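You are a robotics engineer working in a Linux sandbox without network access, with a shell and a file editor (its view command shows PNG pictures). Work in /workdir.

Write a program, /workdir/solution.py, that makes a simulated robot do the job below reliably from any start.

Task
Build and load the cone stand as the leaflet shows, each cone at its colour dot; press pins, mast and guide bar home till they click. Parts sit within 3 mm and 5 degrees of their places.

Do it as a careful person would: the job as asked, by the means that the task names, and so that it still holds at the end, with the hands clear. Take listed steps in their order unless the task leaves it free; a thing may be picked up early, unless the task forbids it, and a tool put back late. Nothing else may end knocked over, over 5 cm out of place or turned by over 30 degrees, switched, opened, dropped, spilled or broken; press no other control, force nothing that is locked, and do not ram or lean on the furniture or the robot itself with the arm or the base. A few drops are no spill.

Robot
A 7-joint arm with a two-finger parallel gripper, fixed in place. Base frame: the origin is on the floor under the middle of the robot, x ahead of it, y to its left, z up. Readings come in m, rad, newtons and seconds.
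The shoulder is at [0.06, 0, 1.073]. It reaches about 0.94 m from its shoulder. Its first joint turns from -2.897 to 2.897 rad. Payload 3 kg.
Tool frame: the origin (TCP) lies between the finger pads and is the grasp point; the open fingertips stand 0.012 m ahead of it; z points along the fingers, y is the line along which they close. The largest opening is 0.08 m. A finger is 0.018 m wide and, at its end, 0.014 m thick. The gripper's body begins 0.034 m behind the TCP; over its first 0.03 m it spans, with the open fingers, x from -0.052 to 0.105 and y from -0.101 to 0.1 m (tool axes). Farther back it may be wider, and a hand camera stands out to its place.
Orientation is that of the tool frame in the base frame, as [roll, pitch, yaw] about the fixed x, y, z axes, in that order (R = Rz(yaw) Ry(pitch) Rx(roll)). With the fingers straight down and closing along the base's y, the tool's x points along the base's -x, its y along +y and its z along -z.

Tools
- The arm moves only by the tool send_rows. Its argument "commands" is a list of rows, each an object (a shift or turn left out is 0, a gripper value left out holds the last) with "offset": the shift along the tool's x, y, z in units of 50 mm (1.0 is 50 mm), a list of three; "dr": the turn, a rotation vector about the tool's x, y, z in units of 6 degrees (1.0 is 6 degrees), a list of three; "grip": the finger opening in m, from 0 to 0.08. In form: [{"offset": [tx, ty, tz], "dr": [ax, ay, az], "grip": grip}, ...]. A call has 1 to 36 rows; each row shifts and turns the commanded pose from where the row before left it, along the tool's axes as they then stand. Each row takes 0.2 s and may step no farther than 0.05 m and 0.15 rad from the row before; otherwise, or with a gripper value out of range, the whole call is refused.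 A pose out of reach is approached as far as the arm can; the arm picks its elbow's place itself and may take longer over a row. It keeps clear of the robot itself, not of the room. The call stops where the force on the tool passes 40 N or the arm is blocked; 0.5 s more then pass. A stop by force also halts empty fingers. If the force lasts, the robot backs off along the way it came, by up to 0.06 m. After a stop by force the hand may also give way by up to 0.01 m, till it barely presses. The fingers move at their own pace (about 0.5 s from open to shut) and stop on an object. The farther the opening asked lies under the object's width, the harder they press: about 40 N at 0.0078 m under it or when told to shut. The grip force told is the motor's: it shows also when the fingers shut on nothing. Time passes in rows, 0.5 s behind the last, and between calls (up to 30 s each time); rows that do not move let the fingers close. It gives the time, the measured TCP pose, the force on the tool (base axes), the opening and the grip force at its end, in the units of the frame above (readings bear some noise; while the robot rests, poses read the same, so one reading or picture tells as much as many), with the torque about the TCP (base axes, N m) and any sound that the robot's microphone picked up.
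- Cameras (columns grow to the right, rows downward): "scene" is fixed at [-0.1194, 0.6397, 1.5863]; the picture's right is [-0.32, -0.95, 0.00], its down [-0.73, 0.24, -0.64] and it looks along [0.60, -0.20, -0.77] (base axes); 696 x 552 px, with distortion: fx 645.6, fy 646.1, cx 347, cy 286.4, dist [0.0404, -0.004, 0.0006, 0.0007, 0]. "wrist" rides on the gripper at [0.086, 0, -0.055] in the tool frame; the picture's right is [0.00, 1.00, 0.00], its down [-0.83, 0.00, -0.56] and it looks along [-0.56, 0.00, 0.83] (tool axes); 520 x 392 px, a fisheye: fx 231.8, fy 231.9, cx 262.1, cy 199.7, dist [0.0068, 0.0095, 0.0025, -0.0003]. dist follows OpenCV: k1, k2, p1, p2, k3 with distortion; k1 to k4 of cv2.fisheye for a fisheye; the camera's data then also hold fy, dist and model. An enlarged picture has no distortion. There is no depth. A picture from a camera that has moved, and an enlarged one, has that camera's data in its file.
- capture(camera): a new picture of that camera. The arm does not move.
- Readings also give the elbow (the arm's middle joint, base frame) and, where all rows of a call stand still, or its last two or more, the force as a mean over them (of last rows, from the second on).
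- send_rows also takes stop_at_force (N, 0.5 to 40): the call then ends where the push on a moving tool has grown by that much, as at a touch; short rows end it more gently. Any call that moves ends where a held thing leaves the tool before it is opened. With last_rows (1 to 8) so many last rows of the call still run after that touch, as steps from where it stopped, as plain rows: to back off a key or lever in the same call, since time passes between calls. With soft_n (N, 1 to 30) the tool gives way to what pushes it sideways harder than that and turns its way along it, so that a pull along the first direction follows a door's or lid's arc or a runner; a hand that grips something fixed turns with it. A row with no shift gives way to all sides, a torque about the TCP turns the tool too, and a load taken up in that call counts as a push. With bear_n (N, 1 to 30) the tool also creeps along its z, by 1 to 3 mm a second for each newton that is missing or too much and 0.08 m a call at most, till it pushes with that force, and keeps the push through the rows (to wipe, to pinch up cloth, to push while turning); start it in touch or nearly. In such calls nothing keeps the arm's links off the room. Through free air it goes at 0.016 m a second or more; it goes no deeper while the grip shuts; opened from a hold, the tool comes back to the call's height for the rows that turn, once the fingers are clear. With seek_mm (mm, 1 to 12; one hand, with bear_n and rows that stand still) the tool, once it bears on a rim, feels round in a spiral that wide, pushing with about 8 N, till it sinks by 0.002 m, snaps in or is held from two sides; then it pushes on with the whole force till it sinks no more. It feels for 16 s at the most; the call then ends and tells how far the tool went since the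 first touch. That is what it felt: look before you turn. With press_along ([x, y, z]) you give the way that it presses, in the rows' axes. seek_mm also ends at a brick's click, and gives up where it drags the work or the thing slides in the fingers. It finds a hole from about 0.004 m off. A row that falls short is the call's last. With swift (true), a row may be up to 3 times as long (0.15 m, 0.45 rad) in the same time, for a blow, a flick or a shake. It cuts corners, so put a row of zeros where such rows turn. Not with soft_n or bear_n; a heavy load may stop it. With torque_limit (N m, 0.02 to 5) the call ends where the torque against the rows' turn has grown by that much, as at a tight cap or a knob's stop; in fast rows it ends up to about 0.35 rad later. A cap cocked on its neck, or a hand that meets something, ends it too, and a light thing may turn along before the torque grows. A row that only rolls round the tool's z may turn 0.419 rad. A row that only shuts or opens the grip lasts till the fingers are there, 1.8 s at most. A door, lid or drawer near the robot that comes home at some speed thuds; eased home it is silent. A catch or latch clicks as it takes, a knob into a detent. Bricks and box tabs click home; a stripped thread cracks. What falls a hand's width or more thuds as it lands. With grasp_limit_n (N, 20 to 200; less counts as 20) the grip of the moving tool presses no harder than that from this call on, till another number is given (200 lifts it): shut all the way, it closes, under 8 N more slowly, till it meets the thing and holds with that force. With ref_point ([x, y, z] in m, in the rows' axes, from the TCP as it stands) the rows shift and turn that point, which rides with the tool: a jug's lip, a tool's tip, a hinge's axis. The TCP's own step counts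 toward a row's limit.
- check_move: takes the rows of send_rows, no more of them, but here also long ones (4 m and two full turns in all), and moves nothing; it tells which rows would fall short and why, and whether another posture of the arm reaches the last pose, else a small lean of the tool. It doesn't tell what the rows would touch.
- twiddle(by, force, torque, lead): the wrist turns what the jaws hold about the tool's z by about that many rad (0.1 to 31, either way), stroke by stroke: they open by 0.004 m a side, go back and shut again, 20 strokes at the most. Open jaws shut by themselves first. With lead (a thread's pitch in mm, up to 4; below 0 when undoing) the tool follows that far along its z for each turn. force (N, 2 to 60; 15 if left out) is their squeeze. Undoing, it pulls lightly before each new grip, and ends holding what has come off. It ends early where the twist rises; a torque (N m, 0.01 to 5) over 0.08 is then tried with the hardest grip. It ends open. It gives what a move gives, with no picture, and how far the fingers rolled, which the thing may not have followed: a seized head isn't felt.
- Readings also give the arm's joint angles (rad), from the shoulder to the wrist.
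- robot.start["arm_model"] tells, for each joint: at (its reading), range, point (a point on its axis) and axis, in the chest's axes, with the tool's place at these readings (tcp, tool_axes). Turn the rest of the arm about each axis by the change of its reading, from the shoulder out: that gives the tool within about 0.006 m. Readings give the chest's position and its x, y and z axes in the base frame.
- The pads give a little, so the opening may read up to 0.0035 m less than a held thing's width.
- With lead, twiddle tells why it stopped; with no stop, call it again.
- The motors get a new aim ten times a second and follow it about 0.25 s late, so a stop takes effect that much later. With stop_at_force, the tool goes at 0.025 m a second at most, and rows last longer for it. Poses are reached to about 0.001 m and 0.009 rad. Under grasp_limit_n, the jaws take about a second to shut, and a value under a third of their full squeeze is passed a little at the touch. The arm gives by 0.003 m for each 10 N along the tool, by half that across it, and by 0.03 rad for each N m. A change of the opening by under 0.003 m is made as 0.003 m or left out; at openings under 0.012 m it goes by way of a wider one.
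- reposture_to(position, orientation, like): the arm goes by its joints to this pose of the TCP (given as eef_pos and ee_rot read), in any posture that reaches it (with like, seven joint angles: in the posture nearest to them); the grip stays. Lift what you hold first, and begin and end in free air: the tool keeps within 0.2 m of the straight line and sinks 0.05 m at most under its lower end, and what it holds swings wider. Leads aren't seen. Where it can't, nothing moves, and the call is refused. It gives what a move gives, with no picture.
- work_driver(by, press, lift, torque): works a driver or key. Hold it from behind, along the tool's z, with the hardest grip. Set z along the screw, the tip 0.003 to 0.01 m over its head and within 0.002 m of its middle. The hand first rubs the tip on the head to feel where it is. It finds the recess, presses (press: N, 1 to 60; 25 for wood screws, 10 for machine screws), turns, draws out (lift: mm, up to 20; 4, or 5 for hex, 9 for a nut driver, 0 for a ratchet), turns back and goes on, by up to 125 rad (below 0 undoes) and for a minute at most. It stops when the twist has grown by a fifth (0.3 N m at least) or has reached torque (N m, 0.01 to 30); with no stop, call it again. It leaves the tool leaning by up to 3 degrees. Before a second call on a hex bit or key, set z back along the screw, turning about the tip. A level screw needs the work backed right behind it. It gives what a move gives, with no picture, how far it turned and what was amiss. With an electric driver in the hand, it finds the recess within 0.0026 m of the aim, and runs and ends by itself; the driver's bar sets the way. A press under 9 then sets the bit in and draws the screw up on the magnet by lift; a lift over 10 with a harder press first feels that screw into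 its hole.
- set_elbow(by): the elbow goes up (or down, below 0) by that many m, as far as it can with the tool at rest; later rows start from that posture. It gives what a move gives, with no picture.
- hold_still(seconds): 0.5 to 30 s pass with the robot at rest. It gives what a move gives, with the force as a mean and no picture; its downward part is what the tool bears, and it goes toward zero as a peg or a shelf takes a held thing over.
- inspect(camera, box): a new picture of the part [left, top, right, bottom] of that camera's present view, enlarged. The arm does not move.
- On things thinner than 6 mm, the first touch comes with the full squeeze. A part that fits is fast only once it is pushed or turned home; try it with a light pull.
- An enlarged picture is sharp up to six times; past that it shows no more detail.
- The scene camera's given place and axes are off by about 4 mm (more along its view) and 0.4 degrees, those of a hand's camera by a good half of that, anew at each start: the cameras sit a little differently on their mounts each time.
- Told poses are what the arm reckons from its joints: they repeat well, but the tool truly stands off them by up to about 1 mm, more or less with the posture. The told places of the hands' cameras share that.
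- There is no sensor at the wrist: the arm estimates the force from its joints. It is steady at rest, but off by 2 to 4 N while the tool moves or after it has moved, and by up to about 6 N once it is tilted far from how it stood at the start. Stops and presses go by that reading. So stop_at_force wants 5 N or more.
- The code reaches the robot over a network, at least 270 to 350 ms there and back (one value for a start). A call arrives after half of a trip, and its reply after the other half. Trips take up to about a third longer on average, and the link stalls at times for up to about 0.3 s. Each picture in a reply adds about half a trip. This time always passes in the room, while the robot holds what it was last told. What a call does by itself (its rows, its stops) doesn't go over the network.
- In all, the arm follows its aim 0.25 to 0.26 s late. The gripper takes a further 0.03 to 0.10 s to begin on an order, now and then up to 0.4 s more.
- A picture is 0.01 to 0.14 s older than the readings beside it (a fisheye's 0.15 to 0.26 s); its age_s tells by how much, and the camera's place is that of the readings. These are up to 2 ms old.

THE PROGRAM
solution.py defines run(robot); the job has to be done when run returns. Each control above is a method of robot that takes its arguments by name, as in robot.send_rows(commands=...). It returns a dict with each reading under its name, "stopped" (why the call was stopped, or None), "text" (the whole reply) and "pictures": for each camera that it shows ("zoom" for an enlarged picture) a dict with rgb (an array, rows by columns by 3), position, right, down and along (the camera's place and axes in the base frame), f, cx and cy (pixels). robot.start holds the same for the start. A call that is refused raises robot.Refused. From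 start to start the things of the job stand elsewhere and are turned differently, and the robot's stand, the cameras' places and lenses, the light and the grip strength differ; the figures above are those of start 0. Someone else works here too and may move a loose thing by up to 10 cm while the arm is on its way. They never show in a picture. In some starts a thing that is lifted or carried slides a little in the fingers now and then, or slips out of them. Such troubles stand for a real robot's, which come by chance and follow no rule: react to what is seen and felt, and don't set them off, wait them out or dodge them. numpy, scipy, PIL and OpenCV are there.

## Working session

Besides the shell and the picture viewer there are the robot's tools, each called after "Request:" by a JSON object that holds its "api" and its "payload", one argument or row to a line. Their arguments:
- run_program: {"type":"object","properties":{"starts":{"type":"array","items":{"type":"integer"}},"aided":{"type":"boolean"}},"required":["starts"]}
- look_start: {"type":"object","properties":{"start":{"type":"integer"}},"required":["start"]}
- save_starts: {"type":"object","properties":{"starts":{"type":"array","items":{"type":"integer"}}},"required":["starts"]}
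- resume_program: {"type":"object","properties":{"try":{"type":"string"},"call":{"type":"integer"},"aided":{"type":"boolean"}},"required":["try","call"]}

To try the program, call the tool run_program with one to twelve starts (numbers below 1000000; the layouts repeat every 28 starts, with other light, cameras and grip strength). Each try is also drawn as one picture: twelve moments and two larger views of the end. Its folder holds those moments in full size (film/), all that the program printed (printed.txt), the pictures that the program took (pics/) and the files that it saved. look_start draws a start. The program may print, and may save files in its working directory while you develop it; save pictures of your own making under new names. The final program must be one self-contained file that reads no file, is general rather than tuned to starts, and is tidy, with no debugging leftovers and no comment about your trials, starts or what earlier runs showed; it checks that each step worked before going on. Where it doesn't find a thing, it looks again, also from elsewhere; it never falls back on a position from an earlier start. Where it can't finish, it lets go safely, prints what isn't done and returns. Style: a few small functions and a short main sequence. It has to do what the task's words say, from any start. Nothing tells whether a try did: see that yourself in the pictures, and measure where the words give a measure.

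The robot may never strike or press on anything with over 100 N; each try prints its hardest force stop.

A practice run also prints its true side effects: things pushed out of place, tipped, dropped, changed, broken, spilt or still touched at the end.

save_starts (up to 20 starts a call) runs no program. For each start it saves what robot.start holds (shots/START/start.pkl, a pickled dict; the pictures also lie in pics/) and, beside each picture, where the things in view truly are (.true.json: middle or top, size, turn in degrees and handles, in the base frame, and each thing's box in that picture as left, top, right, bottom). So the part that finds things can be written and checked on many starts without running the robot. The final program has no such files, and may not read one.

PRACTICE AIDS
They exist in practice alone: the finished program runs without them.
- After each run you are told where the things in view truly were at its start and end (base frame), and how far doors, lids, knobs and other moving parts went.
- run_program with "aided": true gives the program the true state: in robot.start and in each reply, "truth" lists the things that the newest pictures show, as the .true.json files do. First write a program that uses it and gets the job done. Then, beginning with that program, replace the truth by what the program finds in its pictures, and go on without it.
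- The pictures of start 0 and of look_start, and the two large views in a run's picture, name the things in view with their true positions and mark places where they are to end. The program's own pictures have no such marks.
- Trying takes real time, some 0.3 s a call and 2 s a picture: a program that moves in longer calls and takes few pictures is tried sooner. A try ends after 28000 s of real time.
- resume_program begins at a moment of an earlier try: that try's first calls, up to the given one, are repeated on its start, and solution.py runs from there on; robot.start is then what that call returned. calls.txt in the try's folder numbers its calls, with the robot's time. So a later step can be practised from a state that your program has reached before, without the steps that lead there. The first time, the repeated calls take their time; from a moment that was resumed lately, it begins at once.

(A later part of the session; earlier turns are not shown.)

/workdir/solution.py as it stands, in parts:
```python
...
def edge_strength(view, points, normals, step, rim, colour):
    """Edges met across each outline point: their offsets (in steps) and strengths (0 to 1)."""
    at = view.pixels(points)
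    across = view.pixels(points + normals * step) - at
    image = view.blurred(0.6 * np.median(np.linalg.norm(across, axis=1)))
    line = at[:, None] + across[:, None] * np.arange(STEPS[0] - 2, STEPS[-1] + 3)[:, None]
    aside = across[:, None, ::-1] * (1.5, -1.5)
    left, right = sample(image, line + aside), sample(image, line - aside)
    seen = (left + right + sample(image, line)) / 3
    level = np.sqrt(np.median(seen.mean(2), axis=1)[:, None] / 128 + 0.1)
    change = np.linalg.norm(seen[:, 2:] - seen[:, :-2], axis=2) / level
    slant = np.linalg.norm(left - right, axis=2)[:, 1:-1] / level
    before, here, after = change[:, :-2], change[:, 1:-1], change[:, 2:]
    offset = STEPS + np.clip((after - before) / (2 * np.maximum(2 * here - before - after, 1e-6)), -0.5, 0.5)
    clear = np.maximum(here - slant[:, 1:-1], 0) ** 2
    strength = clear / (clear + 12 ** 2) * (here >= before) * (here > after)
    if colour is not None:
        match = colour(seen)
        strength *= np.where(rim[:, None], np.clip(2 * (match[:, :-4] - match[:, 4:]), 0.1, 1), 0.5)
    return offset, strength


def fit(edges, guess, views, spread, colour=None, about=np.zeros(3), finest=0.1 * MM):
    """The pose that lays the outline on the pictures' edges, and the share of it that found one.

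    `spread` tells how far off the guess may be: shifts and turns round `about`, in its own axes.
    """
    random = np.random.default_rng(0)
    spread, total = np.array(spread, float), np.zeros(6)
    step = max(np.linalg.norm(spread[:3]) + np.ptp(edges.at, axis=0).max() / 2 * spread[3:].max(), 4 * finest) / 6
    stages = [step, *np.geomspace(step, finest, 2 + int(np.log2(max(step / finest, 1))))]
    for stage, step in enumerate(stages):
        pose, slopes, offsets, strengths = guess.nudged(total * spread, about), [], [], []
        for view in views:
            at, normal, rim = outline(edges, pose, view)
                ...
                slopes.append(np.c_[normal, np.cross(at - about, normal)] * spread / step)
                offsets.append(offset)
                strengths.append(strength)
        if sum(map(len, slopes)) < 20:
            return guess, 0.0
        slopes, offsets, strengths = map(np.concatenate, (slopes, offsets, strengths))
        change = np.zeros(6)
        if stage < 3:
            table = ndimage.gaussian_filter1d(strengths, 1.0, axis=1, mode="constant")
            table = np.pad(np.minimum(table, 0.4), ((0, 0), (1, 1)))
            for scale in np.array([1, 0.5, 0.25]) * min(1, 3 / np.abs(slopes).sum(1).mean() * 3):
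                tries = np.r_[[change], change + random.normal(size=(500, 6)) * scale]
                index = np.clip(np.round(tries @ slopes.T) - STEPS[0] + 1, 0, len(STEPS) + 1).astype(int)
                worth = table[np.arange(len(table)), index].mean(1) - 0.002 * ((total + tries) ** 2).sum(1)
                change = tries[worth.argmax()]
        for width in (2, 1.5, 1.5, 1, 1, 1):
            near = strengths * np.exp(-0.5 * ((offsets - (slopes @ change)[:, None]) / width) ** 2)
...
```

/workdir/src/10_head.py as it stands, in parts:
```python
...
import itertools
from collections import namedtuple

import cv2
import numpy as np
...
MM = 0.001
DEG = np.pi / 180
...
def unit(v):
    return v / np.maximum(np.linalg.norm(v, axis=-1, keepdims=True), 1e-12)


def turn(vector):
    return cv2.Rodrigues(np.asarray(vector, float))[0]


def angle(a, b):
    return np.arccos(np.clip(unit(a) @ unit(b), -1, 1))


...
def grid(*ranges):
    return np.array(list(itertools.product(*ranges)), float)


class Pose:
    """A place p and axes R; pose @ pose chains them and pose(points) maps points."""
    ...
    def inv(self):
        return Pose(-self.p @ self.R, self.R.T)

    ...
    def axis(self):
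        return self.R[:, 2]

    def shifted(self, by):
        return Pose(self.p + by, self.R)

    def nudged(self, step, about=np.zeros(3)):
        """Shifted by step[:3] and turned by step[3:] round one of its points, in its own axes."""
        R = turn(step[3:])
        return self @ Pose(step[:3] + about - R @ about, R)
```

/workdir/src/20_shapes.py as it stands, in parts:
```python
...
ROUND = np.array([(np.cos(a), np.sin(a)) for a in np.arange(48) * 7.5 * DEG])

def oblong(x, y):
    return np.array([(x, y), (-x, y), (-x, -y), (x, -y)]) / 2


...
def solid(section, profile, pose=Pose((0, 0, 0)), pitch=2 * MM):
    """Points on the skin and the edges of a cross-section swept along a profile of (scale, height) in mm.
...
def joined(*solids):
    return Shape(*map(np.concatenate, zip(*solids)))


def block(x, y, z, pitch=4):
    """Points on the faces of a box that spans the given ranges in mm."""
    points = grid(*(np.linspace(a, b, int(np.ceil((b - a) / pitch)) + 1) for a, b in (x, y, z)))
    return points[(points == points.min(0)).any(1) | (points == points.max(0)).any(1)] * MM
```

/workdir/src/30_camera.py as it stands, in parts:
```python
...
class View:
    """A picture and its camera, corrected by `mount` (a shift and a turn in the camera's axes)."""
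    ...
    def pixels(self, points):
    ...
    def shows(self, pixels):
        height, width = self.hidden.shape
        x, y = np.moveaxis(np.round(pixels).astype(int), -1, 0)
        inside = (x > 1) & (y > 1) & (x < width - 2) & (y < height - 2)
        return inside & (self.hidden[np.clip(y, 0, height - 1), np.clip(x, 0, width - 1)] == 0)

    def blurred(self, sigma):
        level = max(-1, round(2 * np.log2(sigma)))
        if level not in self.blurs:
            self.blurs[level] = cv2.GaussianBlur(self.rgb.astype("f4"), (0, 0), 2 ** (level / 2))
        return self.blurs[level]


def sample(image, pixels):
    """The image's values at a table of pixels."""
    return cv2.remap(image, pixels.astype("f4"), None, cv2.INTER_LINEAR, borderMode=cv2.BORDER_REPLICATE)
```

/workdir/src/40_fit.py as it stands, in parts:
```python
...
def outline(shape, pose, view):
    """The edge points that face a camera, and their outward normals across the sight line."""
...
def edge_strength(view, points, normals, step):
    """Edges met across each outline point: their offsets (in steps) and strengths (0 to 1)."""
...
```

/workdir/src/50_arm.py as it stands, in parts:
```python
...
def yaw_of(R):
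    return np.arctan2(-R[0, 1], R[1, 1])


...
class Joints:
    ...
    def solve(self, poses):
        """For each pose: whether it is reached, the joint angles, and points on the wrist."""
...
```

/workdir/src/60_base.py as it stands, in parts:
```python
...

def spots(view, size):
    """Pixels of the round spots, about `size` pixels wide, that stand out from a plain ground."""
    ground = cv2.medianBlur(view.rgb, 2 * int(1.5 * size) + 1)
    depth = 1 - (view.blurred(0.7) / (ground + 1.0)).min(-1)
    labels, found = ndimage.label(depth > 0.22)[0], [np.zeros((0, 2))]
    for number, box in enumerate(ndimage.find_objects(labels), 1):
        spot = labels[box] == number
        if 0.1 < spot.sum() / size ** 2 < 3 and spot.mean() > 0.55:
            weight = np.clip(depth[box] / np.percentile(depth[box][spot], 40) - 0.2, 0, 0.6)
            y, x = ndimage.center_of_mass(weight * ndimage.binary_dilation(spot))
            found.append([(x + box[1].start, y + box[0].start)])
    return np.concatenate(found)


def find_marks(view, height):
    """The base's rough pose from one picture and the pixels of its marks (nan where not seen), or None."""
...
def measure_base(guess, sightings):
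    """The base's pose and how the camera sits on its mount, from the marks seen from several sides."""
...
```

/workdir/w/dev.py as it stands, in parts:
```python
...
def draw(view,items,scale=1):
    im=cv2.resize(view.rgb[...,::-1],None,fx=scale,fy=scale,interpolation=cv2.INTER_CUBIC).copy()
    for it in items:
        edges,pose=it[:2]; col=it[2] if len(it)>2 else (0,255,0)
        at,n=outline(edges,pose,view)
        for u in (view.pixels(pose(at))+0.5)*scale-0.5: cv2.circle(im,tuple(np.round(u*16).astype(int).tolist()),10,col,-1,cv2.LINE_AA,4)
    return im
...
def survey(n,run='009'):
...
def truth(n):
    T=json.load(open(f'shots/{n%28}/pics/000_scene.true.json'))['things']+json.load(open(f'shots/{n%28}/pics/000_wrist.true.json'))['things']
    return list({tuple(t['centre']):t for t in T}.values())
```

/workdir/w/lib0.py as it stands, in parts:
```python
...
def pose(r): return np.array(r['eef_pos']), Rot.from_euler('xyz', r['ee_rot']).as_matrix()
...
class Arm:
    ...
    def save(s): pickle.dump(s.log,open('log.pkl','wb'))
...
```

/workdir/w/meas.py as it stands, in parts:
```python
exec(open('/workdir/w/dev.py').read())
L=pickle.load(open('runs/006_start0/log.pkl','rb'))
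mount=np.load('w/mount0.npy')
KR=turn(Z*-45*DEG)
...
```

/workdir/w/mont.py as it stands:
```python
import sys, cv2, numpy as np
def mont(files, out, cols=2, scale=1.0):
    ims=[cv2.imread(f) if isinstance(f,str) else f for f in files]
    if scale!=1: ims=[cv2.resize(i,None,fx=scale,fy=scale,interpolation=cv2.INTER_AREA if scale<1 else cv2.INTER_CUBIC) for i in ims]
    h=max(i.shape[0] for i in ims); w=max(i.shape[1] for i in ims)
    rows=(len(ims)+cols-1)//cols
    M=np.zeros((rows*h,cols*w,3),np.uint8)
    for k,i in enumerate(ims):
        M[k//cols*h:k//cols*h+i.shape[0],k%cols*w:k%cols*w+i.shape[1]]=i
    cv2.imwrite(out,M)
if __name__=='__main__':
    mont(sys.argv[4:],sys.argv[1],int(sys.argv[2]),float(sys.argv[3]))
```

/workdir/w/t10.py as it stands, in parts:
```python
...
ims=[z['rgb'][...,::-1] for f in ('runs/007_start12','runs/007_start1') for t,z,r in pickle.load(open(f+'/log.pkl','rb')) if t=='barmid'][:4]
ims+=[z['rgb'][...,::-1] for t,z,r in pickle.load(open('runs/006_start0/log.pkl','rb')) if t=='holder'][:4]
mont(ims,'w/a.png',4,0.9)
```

View /workdir/w/a.png

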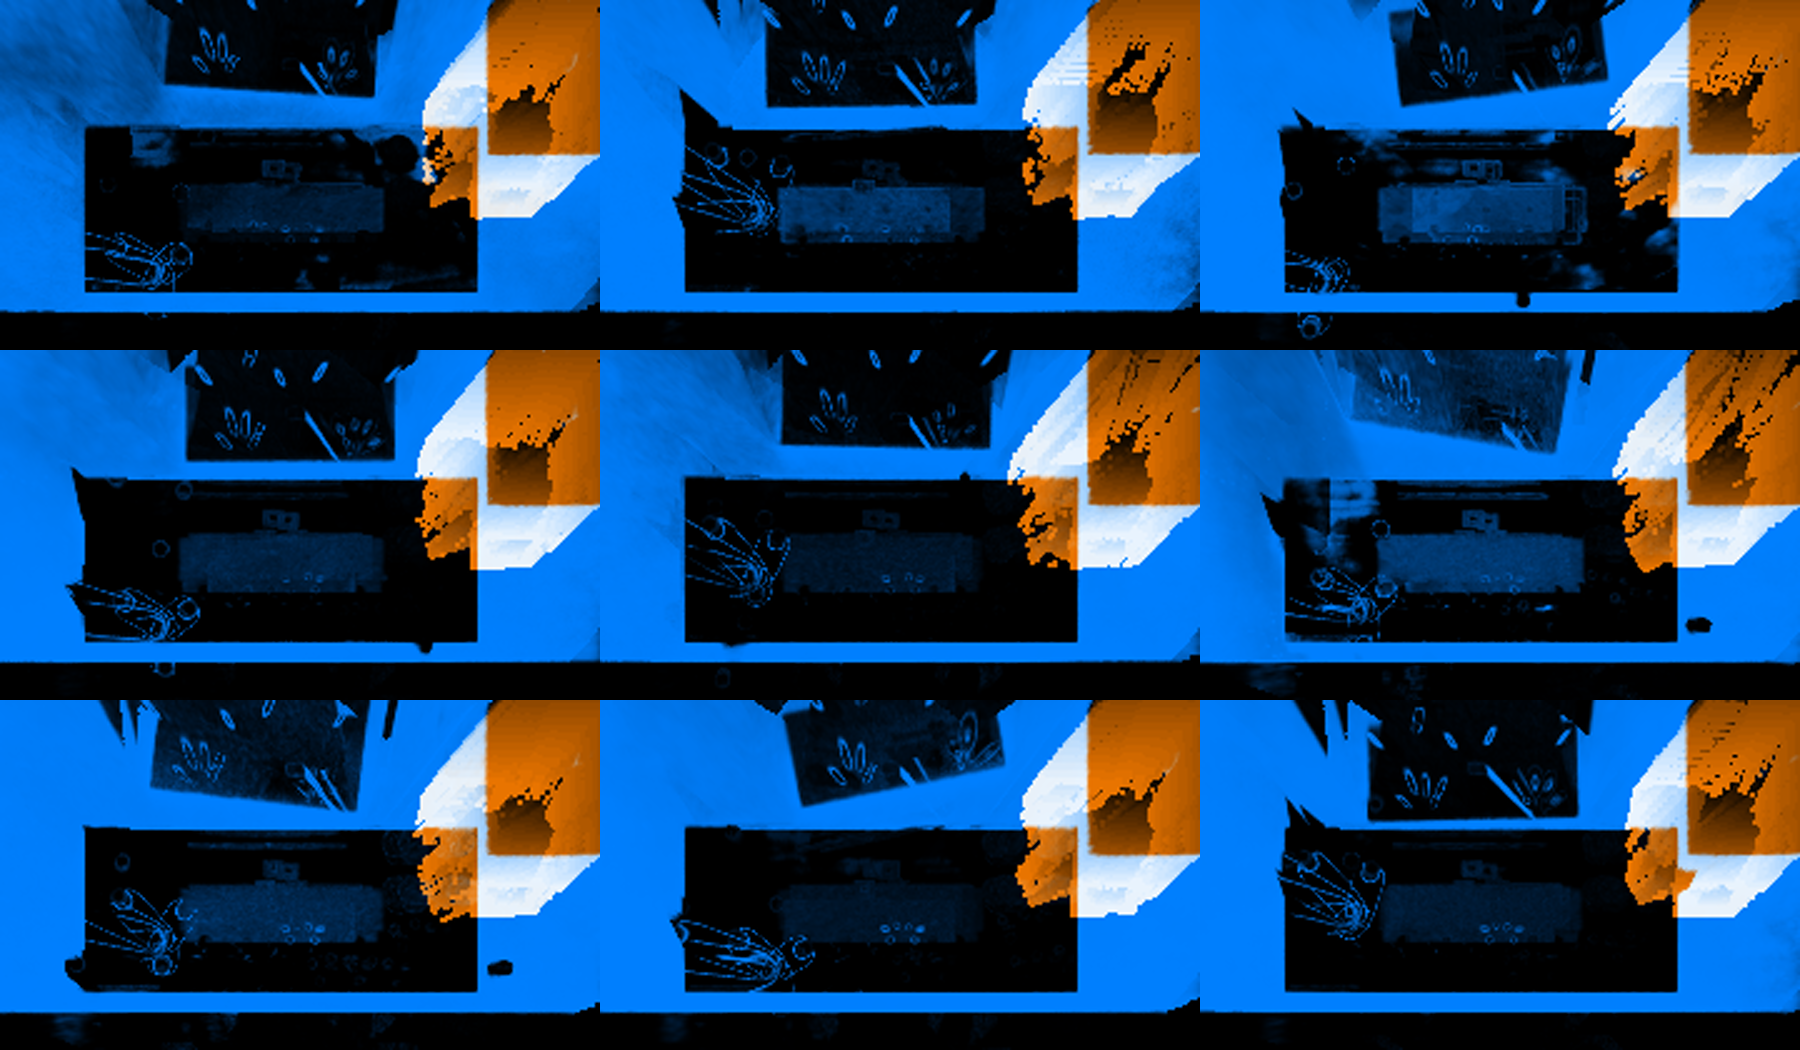

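```bash
cd /workdir && cat > w/meas2.py <<'E'
exec(open('/workdir/w/dev.py').read())
def score(e,pose,views,step):
    s=[]
    for v in views:
        at,n=outline(e,pose,v)
        if len(at)==0: continue
        o,st=edge_strength(v,pose(at),n@pose.R.T,step)
        s.append((st*np.exp(-0.5*(o/2)**2)).max(1))
    return np.concatenate(s).mean()
def tune(F,x,steps):
    x=np.array(x,float)
    for step in steps:
        b=F(x,step*MM)
        for it in range(3):
            for i in range(len(x)):
                for sg in (1,-1):
                    while True:
                        y=x.copy(); y[i]+=sg*step; c=F(y,step*MM)
                        if c>b: x,b=y,c
                        else: break
    return x,b
L=pickle.load(open('runs/006_start0/log.pkl','rb'))
S=[(v,m[1]) for t,z,r in L if t=='base' for v in [View(z)] for m in [find_marks(v,0.77)] if m]
base,mount,err=measure_base(find_marks(S[0][0],.77)[0],S); print(base.p,mount*1e3,err); np.save('w/mount0.npy',mount)
ims=[]
def octa(w,h,c): return np.array([(w/2,h/2-c),(w/2-c,h/2),(c-w/2,h/2),(-w/2,h/2-c),(-w/2,c-h/2),(c-w/2,-h/2),(w/2-c,-h/2),(w/2,c-h/2)])
def bar(a): return joined(solid(octa(a[1],a[2],a[3]),[(0,-a[0]/2),(1,-a[0]/2),(1,a[0]/2),(0,a[0]/2)],Pose((0,0,a[4]*MM),np.c_[Y,Z,X]),pitch=3*MM),solid(oblong(a[5],a[6]),[(0,0),(1,0),(1,a[7]),(0,a[7])]))
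vs=[View(z,mount) for t,z,r in L if t=='bar']
P=lambda x:base@Pose((x[-3]*MM,x[-2]*MM,BOARD),turn(Z*x[-1]*.005))
for x0 in ([256,12,10,2,21.5,20,16,16.5,-30,137,0],[256,12,8,1,21,20,16,16,-30,135,0]):
    x,b=tune(lambda x,s:score(bar(x),P(x),vs,s),x0,(.8,.4,.2,.1)); print('bar',x,b)
ims+=[draw(v,[(bar(x),P(x))],1.2) for v in vs[:3]]
sock=lambda a:joined(solid(oblong(a[0],a[1]),[(1,0),(1,a[2]),(0,a[2])]),solid(oblong(a[3],a[4]),[(2,a[2]),(1,a[2]),(1,0)]))
vs=[View(z,mount) for t,z,r in L if t=='socket']; P=lambda x:base@Pose((x[-2]*MM,x[-1]*MM,0))
x,b=tune(lambda x,s:score(sock(x),P(x),vs,s),[40,32,10,12.4,8.6,0,57.3],(.4,.2,.1,.05)); print('socket',x,b)
ims+=[draw(v,[(sock(x),P(x))],1.2) for v in vs[:1]]
V,base,mount,err,S=survey(41); vs=[V['fish3'],V['fish2'],V['reg32']]
bk=lambda a:solid(oblong(a[0],a[1]),[(0,0),(1,0),(1+a[3]/100,a[2]),(0.9,a[2])],pitch=8*MM); P=lambda x:base@Pose(((x[-2]+x[0]/2)*MM,(x[-1]+x[1]/2)*MM,TABLE))
r=max((tune(lambda x,s:score(bk(x),P(x),vs,s),[a,b,h,0,412,115],(4,2,1)) for a,b in((300,200),(200,300)) for h in (70,95)),key=lambda r:r[1]); print('basket',r); x=r[0]
ims+=[draw(v,[(bk(x),P(x),(0,0,255))],1.2) for v in vs[:1]]
V,base,mount,err,S=survey(37)
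for t in ('base4','base2','base5'):
    v=V[t]; im=draw(v,[],1.2); F=FIXTURES[FIXTURES[:,2]>-0.02]
    for u in v.pixels(base(F[::2]))*1.2: cv2.circle(im,tuple(np.round(u).astype(int).tolist()),0,(255,0,0))
    ims.append(im)
mont(ims,'w/a.png',4,0.8)
E
python w/meas2.py
```

```text
[0.482  0.4892 0.7717] [ 0.6748 -0.2107 -1.9372  3.7323  5.6294 -1.5517] 0.00023247265407391618
bar [255.    9.2   7.5   2.5  23.6  17.1  13.8  18.4 -30.  135.6   0. ] 0.14761024904086736
bar [257.8  11.8   8.9   1.6  21.8  18.1  14.7  17.7 -30.2 134.4  -0.2] 0.19559307265439363
socket [39.95 31.1   9.7  12.6   9.1   0.   58.2 ] 0.30256893245376665
basket (array([227., 286.,  97.,   2., 413., 129.]), np.float64(0.7542613678836699))
```

View /workdir/w/a.png

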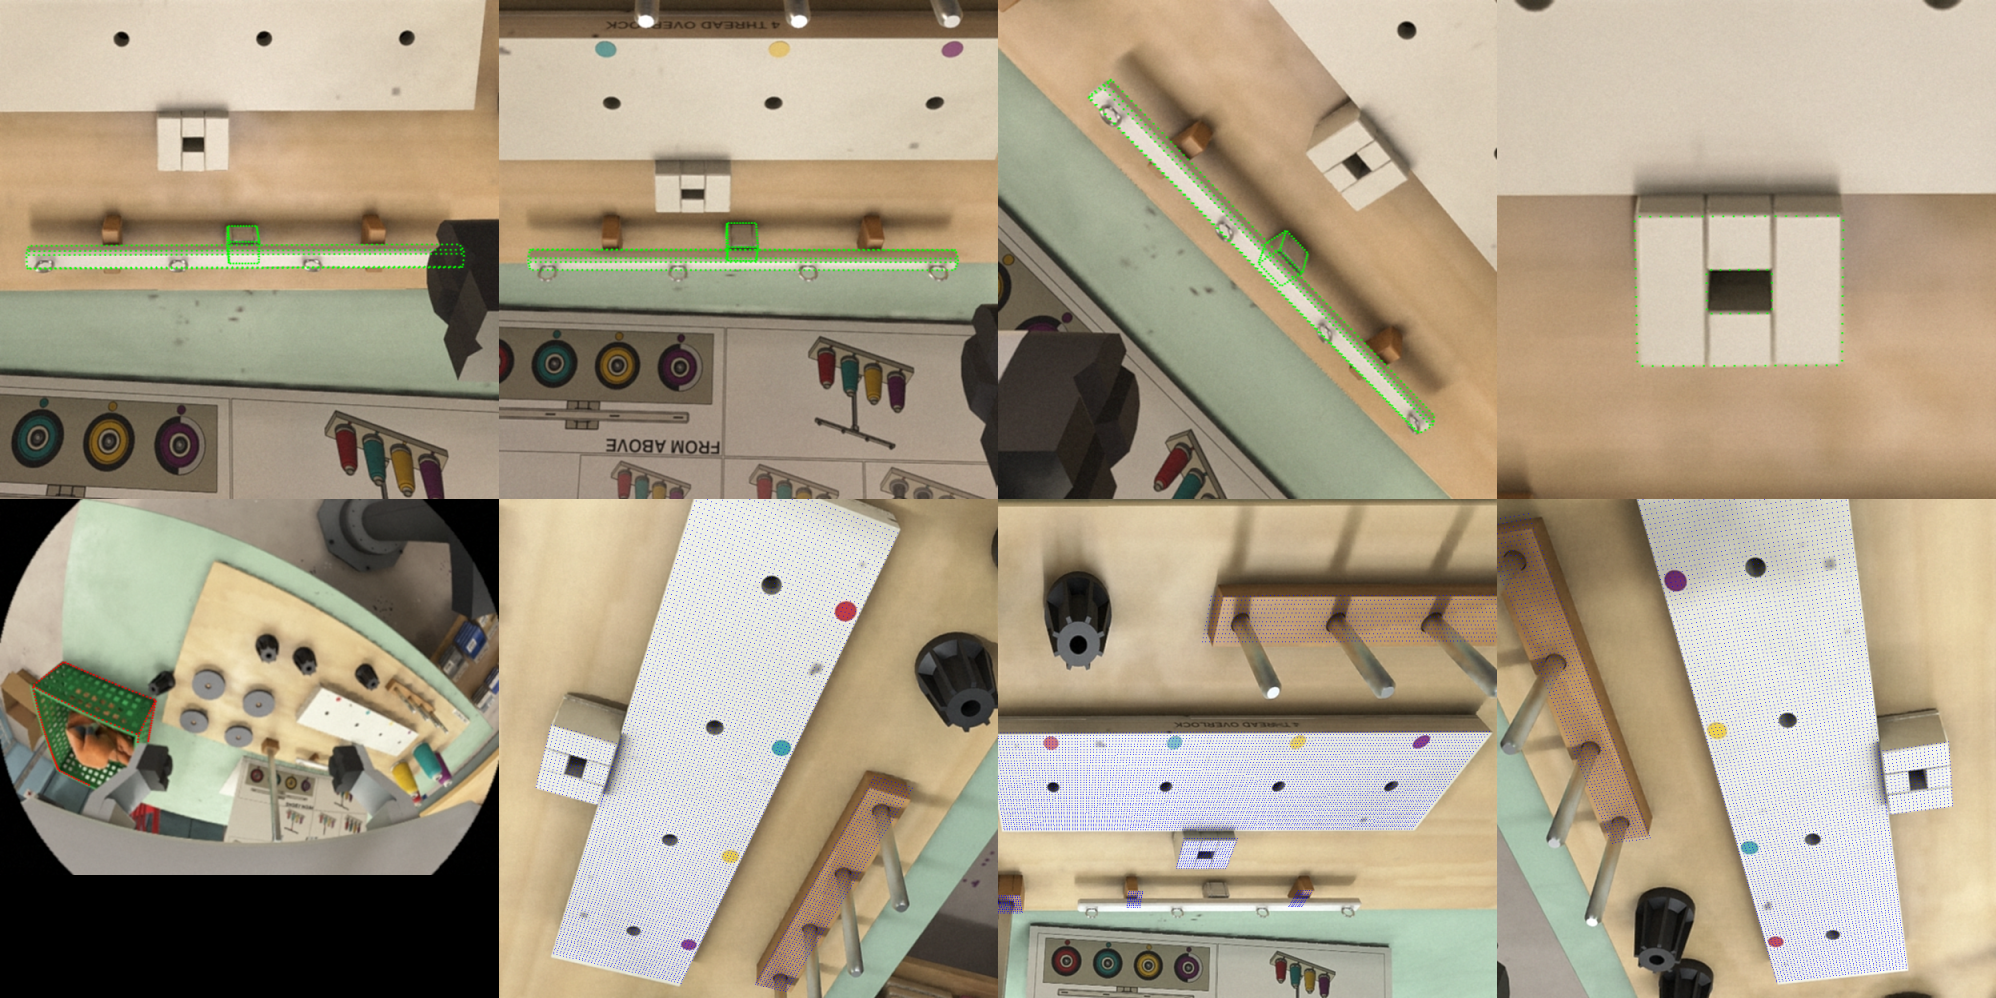

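```bash
cd /workdir && cat > src/25_kit.py <<'E'
# ---------------------------------------------------------------- the kit

# The base's frame has its origin in the middle of its top, x along the row of holes and y toward the mast.
# A part's own frame has its origin under its foot and z along its axis.
BOARD, TABLE = -22 * MM, -32 * MM
HOLES = grid([-117, -39, 39, 117], [0], [0]) * MM
DOTS = HOLES - 34.5 * MM * Y
SOCKET = np.array([0, 58, 0]) * MM
RACK = grid([-135, -85, -35, 15], [-101], [-22]) * MM
PEGS = grid([234, 326], [38, 128], [-15]) * MM
STAND = np.array([165, 129, -22]) * MM
FIXTURES = np.r_[block((-392, 392), (-152, 172), (-23, -22), 2), block((-156, 156), (-41, 41), (-1, 0), 2),
                 block((-20, 20), (41, 74), (9, 10), 2), block((-152, 32), (-113, -89), (-11, -10), 2),
                 block((152, 178), (116, 142), (1, 2), 2), block((-113, -101), (122, 146), (-5, -4), 2),
                 block((41, 53), (122, 146), (-5, -4), 2),
                 *(peg + block((-4, 4), (-4, 4), (7, 8), 2) for peg in PEGS)]

PIN_SHAPE = solid(ROUND, [(0, 0), (2.4, 0), (4, 2.4), (4, 82.6), (2.4, 85), (0, 85)])
PAD_SHAPE = solid(ROUND, [(4.5, 1), (5.2, 0), (27.6, 0), (27.6, 8), (5.2, 8), (4.5, 7)])
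HOLDER_SHAPE = joined(solid(ROUND, [(4.3, 1), (4.3, 0), (17.5, 0), (17.5, 8.3), (11.8, 40), (11.7, 40.5)]),
                      solid(ROUND, [(10.3, 39), (10.3, 40), (4.3, 40), (4.3, 39)]))
CONE_SHAPE = solid(ROUND, [(0, 0), (26.2, 0), (26.2, 6), (27.2, 16.7), (21, 91), (12.4, 101), (11.3, 110),
                           (8.2, 110), (8.2, 100)])
MAST_SHAPE = solid(oblong(12, 8), [(0, 0), (0.85, 0), (1, 1), (1, 209), (0.85, 210), (0, 210)])
BAR_SHAPE = joined(solid(oblong(12, 9, 1.6), [(0, -129), (1, -129), (1, 129), (0, 129)],
                         Pose(Z * 22 * MM, np.c_[Y, Z, X])),
                   solid(oblong(18.5, 15), [(0, 0), (1, 0), (1, 17.5), (1, 18)]))

# Colours: log red over green, log blue over green and log brightness, each against the board's wood, and tolerances.
COLOURS = {"table": ((-0.21, 0.08, -0.2), (0.09, 0.12, 0.7)), "green": ((-1.0, -0.3, -1.2), (0.55, 0.3, 0.9)),
           "white": ((-0.11, 0.19, 0.2), (0.08, 0.09, 0.22)), "grey": ((-0.11, 0.25, -0.3), (0.08, 0.08, 0.25)),
           "black": ((-0.03, 0.12, -1.8), (0.22, 0.22, 0.9)),
           "purple": ((0.65, 0.8, -0.85), (0.35, 0.38, 0.8)), "yellow": ((0.12, -0.95, -0.6), (0.2, 0.5, 0.8)),
           "teal": ((-0.87, 0.17, -0.75), (0.42, 0.2, 0.8)), "red": ((1.0, 0.14, -1.1), (0.45, 0.22, 0.8))}


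@dataclass(eq=False)
class Kind:
    name: str
    shape: Shape
    length: float
    width: float
    grip: float  # how far over its foot it is held
    seat: float  # how far over the base its foot ends
    entry: float = 69 * MM  # how far over the base its foot first meets what it goes onto or into
    slide: float = 0  # how far it may be left to slide down by itself
    squeeze: float = 0  # the opening that holds it
    sides: int = 24  # from how many sides it can be gripped
    rolls: tuple = (0,)  # how far it lets the closing fingers rock it, in degrees
    clicks: bool = False
    reversible: bool = False
    colour: str = None


PIN = Kind("pin", PIN_SHAPE, 0.085, 0.008, 0.075, -0.016, entry=0, clicks=True, reversible=True)
PAD = Kind("felt pad", PAD_SHAPE, 0.008, 0.055, 0.009, 0, slide=0.045, squeeze=0.049, reversible=True, colour="grey")
HOLDER = Kind("holder", HOLDER_SHAPE, 0.04, 0.033, 0.028, 0.008, slide=0.035, rolls=(0, 10, -10, 20, -20), colour="black")
CONES = [Kind(colour + " cone", CONE_SHAPE, 0.11, 0.046, 0.083, 0.008, slide=0.003, colour=colour)
         for colour in ("purple", "yellow", "teal", "red")]
MAST = Kind("mast", MAST_SHAPE, 0.21, 0.012, 0.198, -0.016, entry=0.01, sides=4, clicks=True, reversible=True)
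BAR = Kind("guide bar", BAR_SHAPE, 0.026, 0.016, 0.018, 0.178, entry=0.194, sides=2, rolls=HOLDER.rolls, clicks=True,
           colour="white")


@dataclass(eq=False)
class Part:
    kind: Kind
    pose: Pose

    @property
    def middle(self):
        return self.pose(Z * self.kind.length / 2)

    @property
    def skin(self):
        return self.pose(self.kind.shape.skin)


E
python - <<'E'
s=open('src/10_head.py').read()
s=s.replace("from collections import namedtuple\n","from collections import namedtuple\nfrom dataclasses import dataclass\n")
s=s[:s.index("    def nudged")]+'''    def nudged(self, step):
        """Shifted by step[:3] and turned by step[3:], in its own axes."""
        return self @ Pose(step[:3], turn(step[3:]))


'''
open('src/10_head.py','w').write(s)
s=open('src/20_shapes.py').read()
s=s.replace('''def oblong(x, y):
    return np.array([(x, y), (-x, y), (-x, -y), (x, -y)]) / 2
''','''def oblong(x, y, bevel=0):
    x, y = x / 2, y / 2
    half = np.array([(x, y - bevel), (x - bevel, y), (bevel - x, y), (-x, y - bevel)] if bevel else [(x, y), (-x, y)])
    return np.r_[half, -half]
''')
open('src/20_shapes.py','w').write(s)
s=open('src/60_base.py').read()
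s=s.replace(s[s.index('HOLES ='):s.index('def spots')],'MARKS = np.r_[HOLES, DOTS]\n\n\n')
open('src/60_base.py','w').write(s)
E
cat > src/40_fit.py <<'E'
# ---------------------------------------------------------------- fitting outlines to pictures

STEPS = np.arange(-12, 13)


def outline(shape, pose, view):
    """The edge points that a camera sees, and their outward normals across the line of sight."""
    sight = pose.inv(view.pose.p) - shape.at
    a, b = (shape.face_a * sight).sum(1) > 0, (shape.face_b * sight).sum(1) > 0
    keep = np.flatnonzero(((a != b) & shape.convex) | (a & b & shape.sharp))
    keep = keep[view.shows(view.pixels(pose(shape.at[keep])))]
    normal = unit(np.cross(shape.along[keep], sight[keep]))
    normal *= np.where(((shape.face_a[keep] + shape.face_b[keep]) * normal).sum(1) < 0, -1, 1)[:, None]
    return pose(shape.at[keep]), normal @ pose.R.T


def edge_strength(view, points, normals, step):
    """Edges met across each outline point: their offsets (in steps) and strengths (0 to 1)."""
    at = view.pixels(points)
    across = view.pixels(points + normals * step) - at
    image = view.blurred(0.6 * np.median(np.linalg.norm(across, axis=1)))
    line = at[:, None] + across[:, None] * np.arange(STEPS[0] - 2, STEPS[-1] + 3)[:, None]
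    aside = across[:, None, ::-1] * (1.5, -1.5)
    left, right = sample(image, line + aside), sample(image, line - aside)
    seen = (left + right + sample(image, line)) / 3
    level = np.sqrt(np.median(seen.mean(2), axis=1)[:, None] / 128 + 0.1)
    change = np.linalg.norm(seen[:, 2:] - seen[:, :-2], axis=2) / level
    slant = np.linalg.norm(left - right, axis=2)[:, 1:-1] / level
    before, here, after = change[:, :-2], change[:, 1:-1], change[:, 2:]
    offset = STEPS + np.clip((after - before) / (2 * np.maximum(2 * here - before - after, 1e-6)), -0.5, 0.5)
    clear = np.maximum(here - slant[:, 1:-1], 0) ** 2
    return offset, clear / (clear + 12 ** 2) * (here >= before) * (here > after)


def fit(shape, guess, views, frame, shifts, turns, finest=0.15 * MM):
    """The pose that lays the outline on the pictures' edges, and the share of it that found one.

    The guess may be off by about `shifts` (mm) along and `turns` (degrees) round the axes of `frame`.
    """
    random = np.random.default_rng(0)
    spread, total = np.r_[np.multiply(shifts, MM), np.multiply(turns, DEG)], np.zeros(6)
    local = frame.inv @ guess
    sway = np.linalg.norm(np.cross(local(shape.at)[::7, None], np.diag(spread[3:])), axis=2).max()
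    step = max(np.linalg.norm(spread[:3]) + sway, 4 * finest) / 6
    for stage, step in enumerate([step, *np.geomspace(step, finest, 2 + int(np.log2(max(step / finest, 1))))]):
        now, slopes, offsets, strengths = frame.nudged(total * spread), [], [], []
        for view in views:
            at, normal = outline(shape, now @ local, view)
            if len(at):
                offset, strength = edge_strength(view, at, normal, step)
                slopes.append(np.c_[normal @ frame.R, np.cross(at - now.p, normal) @ frame.R] * spread / step)
                offsets.append(offset)
                strengths.append(strength)
        if sum(map(len, slopes)) < 20:
            return guess, 0.0
        slopes, offsets, strengths = map(np.concatenate, (slopes, offsets, strengths))
        change = np.zeros(6)
        if stage < 3:
            table = ndimage.gaussian_filter1d(strengths, 1.0, axis=1, mode="constant")
            table = np.pad(np.minimum(table, 0.4), ((0, 0), (1, 1)))
            for scale in np.array([1, 0.5, 0.25]) * min(1, 9 / np.abs(slopes).sum(1).mean()):
                tries = np.r_[[change], change + random.normal(size=(400, 6)) * scale]
                index = np.clip(np.round(tries @ slopes.T) - STEPS[0] + 1, 0, len(STEPS) + 1).astype(int)
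                worth = table[np.arange(len(table)), index].mean(1) - 0.002 * ((total + tries) ** 2).sum(1)
                change = tries[worth.argmax()]
        for width in (2, 1.5, 1.5, 1, 1, 1):
            near = strengths * np.exp(-0.5 * ((offsets - (slopes @ change)[:, None]) / width) ** 2)
            weight = near.sum(1) / (near.sum(1) + 0.3) / (4 * width ** 2)
            aim = (near * offsets).sum(1) / (near.sum(1) + 1e-9)
            change = np.linalg.solve((slopes.T * weight) @ slopes + np.eye(6), slopes.T @ (weight * aim) - total)
        total = total + change
    near = strengths * np.exp(-0.5 * ((offsets - (slopes @ change)[:, None]) / 2) ** 2)
    return frame.nudged(total * spread) @ local, float(near.max(1).mean())


def refit(part, views, shifts, turns, finest=0.15 * MM):
    """The part where the pictures show it, and how well it fits.  It may be off across, up and in its lean."""
    frame = Pose(part.middle, turn(Z * yaw_of(part.pose.R)))
    spin = 0 if part.kind.sides > 4 and part.pose.axis[2] > 0.95 else turns[1]
    pose, quality = fit(part.kind.shape, part.pose, views, frame, (shifts[0], shifts[0], shifts[1]),
                        (turns[0], turns[0], spin), finest)
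    return Part(part.kind, pose), quality


E
cat > src/70_survey.py <<'E'
# ---------------------------------------------------------------- finding things on the table

def tints(view, base):
    """A picture's colours in the terms of COLOURS."""
    logs = np.log(view.blurred(0.7) + 8)
    board = view.pixels(base(grid(np.arange(-0.38, 0.38, 0.01), np.arange(-0.14, 0.16, 0.01), [BOARD])))
    logs -= np.median(sample(logs, board[None])[0, view.shows(board)], axis=0)
    return logs @ np.array([[1, -1, 0], [0, -1, 1], [1 / 3, 1 / 3, 1 / 3]], "f4").T


def likeness(tint, colour):
    middle, tolerance = np.array(COLOURS[colour], "f4")
    return np.exp(-0.7 * np.square(np.square((tint - middle) / tolerance)).sum(-1))


class Volume:
    """The space over the table, and the colour that each cell of it has in pictures from several sides."""
    CELL, CORNER, SIZE = 5 * MM, np.array([-0.56, -0.24, TABLE]), (240, 130, 28)

    def __init__(self, base, views):
        self.base, self.layers = base, []
        self.cells = self.CORNER + self.CELL * np.moveaxis(np.indices(self.SIZE), 0, -1)
        points = base(self.cells.reshape(self.SIZE[0], -1, 3))
        for view in views:
            pixels = view.pixels(points).astype("f4")
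            weight = view.shows(pixels) * 0.3 / np.linalg.norm(points - view.pose.p, axis=-1)
            self.layers.append((tints(view, base), pixels, weight.astype("f4").reshape(self.SIZE)))

    def votes(self, colour):
        return np.array([sample(likeness(tint, colour), pixels).reshape(self.SIZE) * (weight > 0)
                         for tint, pixels, weight in self.layers])

    def like(self, colour):
        weights = np.array([weight for _, _, weight in self.layers])
        return (self.votes(colour) * weights).sum(0) / (0.3 + weights.sum(0))

    def search(self, like, inside, outside, rests, least):
        """Poses, best first, that put the points `inside` on high values of `like` and those `outside` on low ones."""
        like = np.pad(np.moveaxis(like, 2, 0), ((0, 0), (60, 60), (60, 60)), "edge")

        def mean_at(points):
            index = np.round((points - Z * TABLE) / self.CELL).astype(int) + (60, 60, 0)
            return sum(like[np.clip(k, 0, len(like) - 1), i:i + self.SIZE[0], j:j + self.SIZE[1]]
                       for i, j, k in index) / len(index)

        worth = np.array([mean_at(rest(inside)) - mean_at(rest(outside)) for rest in rests])
        best = worth.max(0)
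        peaks = np.argwhere((best == ndimage.maximum_filter(best, 9)) & (best > least))
        return [self.base @ rests[worth[:, i, j].argmax()].shifted(self.cells[i, j, 0] * (1, 1, 0))
                for i, j in sorted(peaks, key=lambda peak: -best[tuple(peak)])]

    def guesses(self, kind, count):
        """Where parts of a kind seem to stand or lie, going by their colour."""
        some = np.random.default_rng(0).choice(len(kind.shape.at), 80)
        at, outward = kind.shape.at[some], unit(kind.shape.face_a + kind.shape.face_b)[some]
        like, levels = self.like(kind.colour), (BOARD, TABLE, 0, PEGS[0, 2])
        yaws = [turn(Z * a * DEG) for a in range(0, 360, 10)]
        standing = [Pose(Z * z, R) for z in levels for R in yaws[:18 if kind is BAR else 1]]
        lying = [Pose(Z * (z + kind.width / 2), R @ turn(X * np.pi / 2)) @ Pose(-Z * kind.length / 2)
                 for z in levels[:3] for R in yaws]
        return [Part(kind, pose) for rests in (standing, lying)[:1 if kind is PAD else 2]
                for pose in self.search(like, at - 3 * MM * outward, at + 10 * MM * outward, rests, 0.12)[:count]]

    def furniture(self):
        """Points on top of the leaflet and the basket, which are found by how they cover the table."""
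        x, y = np.moveaxis(self.cells[..., :1, :2], -1, 0)
        covered = (1 - self.votes("table").max(0)[..., :1]) * ((np.abs(x) > 0.395) | (y > 0.175)) * (y > 0)
        rests = [Pose(Z * TABLE, turn(Z * a * DEG)) for a in range(-30, 31, 2)]
        along = np.arange(-0.2, 0.21, 0.01)
        leaflet = self.search(covered, grid(along, (0.008, 0.03), [0]),
                              np.r_[grid(along, [-0.008], [0]), grid((-0.22, 0.22), (0.01, 0.02, 0.03, 0.04), [0])],
                              rests, 0.25)
        sheet = block((-215, 215), (0, 305), (0, 1), 1.5) @ turn(X * 60 * DEG).T
        basket = covered[..., 0] * (self.like("green")[..., :16].max(2) > 0.4) > 0.5
        basket = ndimage.binary_opening(ndimage.binary_closing(basket, iterations=3), np.ones((12, 12)))
        tops = self.cells[basket, 0][:, None] + block((-4, 4), (-4, 4), (99, 100), 2)
        return np.concatenate([self.base(tops.reshape(-1, 3)), *(pose(sheet) for pose in leaflet[:1])])


def leanings(part, step):
    """The part turned round its middle into all directions that are `step` degrees apart."""
    axes = [turn(Z * around) @ turn(Y * lean) for lean in np.arange(0, 181, step) * DEG
            for around in np.linspace(0, 2 * np.pi, max(round(360 * np.sin(lean) / step), 1), endpoint=False)]
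    return [Part(part.kind, Pose(part.middle, R) @ Pose(-Z * part.kind.length / 2)) for R in axes]


def recognise(guess, views, finest):
    """The best fit near a guess; a holder, whose colour tells little of its lean, is tried at every lean."""
    found = [refit(guess, views, (4, 3), (5, 6), finest)]
    if guess.kind is HOLDER and found[0][1] < 0.35:
        found += [refit(other, views, (3, 3), (15, 15), finest) for other in leanings(guess, 40)]
    return max(found, key=lambda one: one[1])


def best_of(found, count, taken):
    """The parts that fit best and stand neither in each other nor in the parts `taken`."""
    chosen = []
    for part, quality in sorted(found, key=lambda one: -one[1]):
        others = [other for other in chosen + taken if other.kind is part.kind]
        if quality > 0.17 and all(np.linalg.norm(other.middle - part.middle) > 0.025 for other in others):
            chosen.append(part)
    return chosen[:count]


E
cat > w/t12.py <<'E'
exec(open('w/dev.py').read())
ims=[]
for n in (28,29,30,31,33,36,37,40,41):
    V,base,mount,err,S=survey(n); vs=[V[f'fish{i}'] for i in range(6)]; T=truth(n); TP=np.array([t['centre'] for t in T])
    t0=time.time(); vol=Volume(base,vs); out=''
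    for kind,cnt in [(PIN,4),(MAST,1),(PAD,4),(HOLDER,4),*[(c,1) for c in CONES],(BAR,1)]:
        G=[Part(kind,base@Pose(p)) for p in (RACK if kind is PIN else [STAND])] if kind.colour is None else vol.guesses(kind,cnt+1+(kind is BAR)*3)
        F=[refit(g,vs,(4,3),(5,6),0.4*MM) for g in G]
        if kind is HOLDER: F=[recognise(p,vs,0.4*MM) if 0.1<q<0.35 and not any(q2>0.35 and np.linalg.norm(p2.middle-p.middle)<0.025 for p2,q2 in F) else (p,q) for p,q in F]
        Q={id(p):q for p,q in F}; out+=' |'+kind.name[:3]
        for p in best_of(F,cnt+1,[]):
            out+=f' {Q[id(p)]:.2f}/{np.linalg.norm(TP-p.middle,axis=1).min()*1e3:.0f}/{angle(p.pose.axis,Z)/DEG:.0f}'
    print(n,out,round(time.time()-t0,1))
    P=base.inv(vol.furniture()); H=np.zeros((300,200)); idx=np.clip(np.round((P-[-.6,-.3,0])/.005).astype(int),0,[299,199,99]); np.maximum.at(H,(idx[:,0],idx[:,1]),P[:,2]+0.04)
    bare=np.zeros_like(H); bare[8:248,12:142]=vol.votes('table').max(0)[...,0]
    ims.append(np.dstack([bare*255,H*800,(H>0)*128]).clip(0,255).astype('u1').transpose(1,0,2)[::-1][30:].copy())
mont(ims,'w/a.png',3,1.6)
E
python w/t12.py
```

```text
28  |pin 0.27/3/0 0.23/2/1 0.23/3/1 0.22/3/1 |mas 0.30/109/1 |fel 0.36/3/1 0.35/3/1 0.34/2/1 0.33/3/1 |hol 0.63/198/87 0.52/3/0 0.52/3/0 0.50/2/1 0.47/2/0 |pur 0.44/2/1 |yel 0.31/3/1 |tea 0.48/2/0 |red 0.40/3/1 |gui 0.28/191/19 0.26/227/18 8.0
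29  |pin 0.29/1/1 0.28/1/0 0.27/1/0 0.25/1/1 |mas 0.30/109/0 |fel 0.39/2/1 0.35/2/1 0.35/2/1 0.30/2/1 |hol 0.54/1/1 0.52/1/1 0.51/2/0 0.51/1/0 |pur 0.48/1/0 |yel 0.35/1/0 |tea 0.44/1/0 |red 0.35/2/1 |gui 0.34/241/2 0.32/233/3 7.3
30  |pin 0.26/3/0 0.25/3/0 0.23/2/0 0.22/3/0 |mas 0.27/113/0 |fel 0.36/3/1 0.35/3/1 0.34/3/1 0.32/3/1 |hol 0.55/2/0 0.52/3/0 0.47/3/1 0.43/2/18 |pur 0.46/4/0 |yel 0.36/3/1 |tea 0.51/3/0 |red 0.42/2/0 |gui 0.27/231/39 0.26/241/17 9.1
31  |pin 0.27/2/1 0.25/3/1 0.25/3/0 0.23/2/0 |mas 0.26/110/0 |fel 0.34/3/0 0.33/2/1 0.32/3/1 |hol 0.51/2/0 0.51/2/0 0.47/2/21 0.44/2/0 |pur 0.44/2/0 |yel 0.33/3/1 |tea 0.46/2/0 |red 0.37/3/1 |gui 0.32/229/36 0.21/51/158 7.2
33  |pin 0.29/2/1 0.28/2/0 0.28/2/1 0.27/2/0 |mas 0.30/86/1 |fel 0.37/2/1 0.35/2/1 0.35/2/1 0.33/2/1 |hol 0.61/148/88 0.51/2/1 0.50/2/1 0.49/2/0 0.33/2/1 |pur 0.56/2/0 |yel 0.43/1/1 |tea 0.47/2/0 |red 0.37/1/0 |gui 0.29/202/10 0.24/53/153 11.5
36  |pin 0.30/2/0 0.29/2/0 0.28/2/0 0.26/1/0 |mas 0.33/109/1 |fel 0.38/3/1 0.38/2/1 0.38/2/1 0.37/2/1 |hol 0.62/195/87 0.51/2/1 0.51/1/0 0.49/2/1 0.42/2/99 |pur 0.41/2/0 |yel 0.40/2/1 |tea 0.52/1/0 |red 0.47/2/0 |gui 0.35/201/11 0.28/55/157 7.0
37  |pin 0.27/2/1 0.27/1/1 0.25/1/0 0.25/0/1 |mas 0.33/117/1 |fel 0.35/1/1 0.34/3/1 0.33/2/1 0.29/1/1 |hol 0.50/1/0 0.50/2/1 0.50/1/1 0.43/1/99 |pur 0.54/1/0 |yel 0.28/1/0 |tea 0.49/1/0 |red 0.37/2/0 |gui 0.35/242/17 0.23/57/174 8.9
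40  |pin 0.23/1/1 0.21/2/1 0.20/1/1 0.20/1/1 |mas 0.24/111/0 |fel 0.29/1/2 0.28/2/1 0.27/2/1 0.22/1/1 |hol 0.46/2/0 0.46/1/1 0.46/1/1 0.43/2/1 |pur 0.40/1/0 |yel 0.34/1/0 |tea 0.45/1/0 |red 0.34/2/0 |gui 0.26/242/39 0.25/57/159 7.0
41  |pin 0.23/2/1 0.22/2/1 0.22/2/1 0.21/2/1 |mas 0.25/110/0 |fel 0.29/3/1 0.28/3/1 0.28/3/1 |hol 0.48/2/0 0.45/2/0 0.42/2/1 0.36/3/20 |pur 0.33/1/1 |yel 0.31/3/1 |tea 0.37/1/0 |red 0.30/4/2 |gui 0.32/201/6 0.31/234/6 6.7
```

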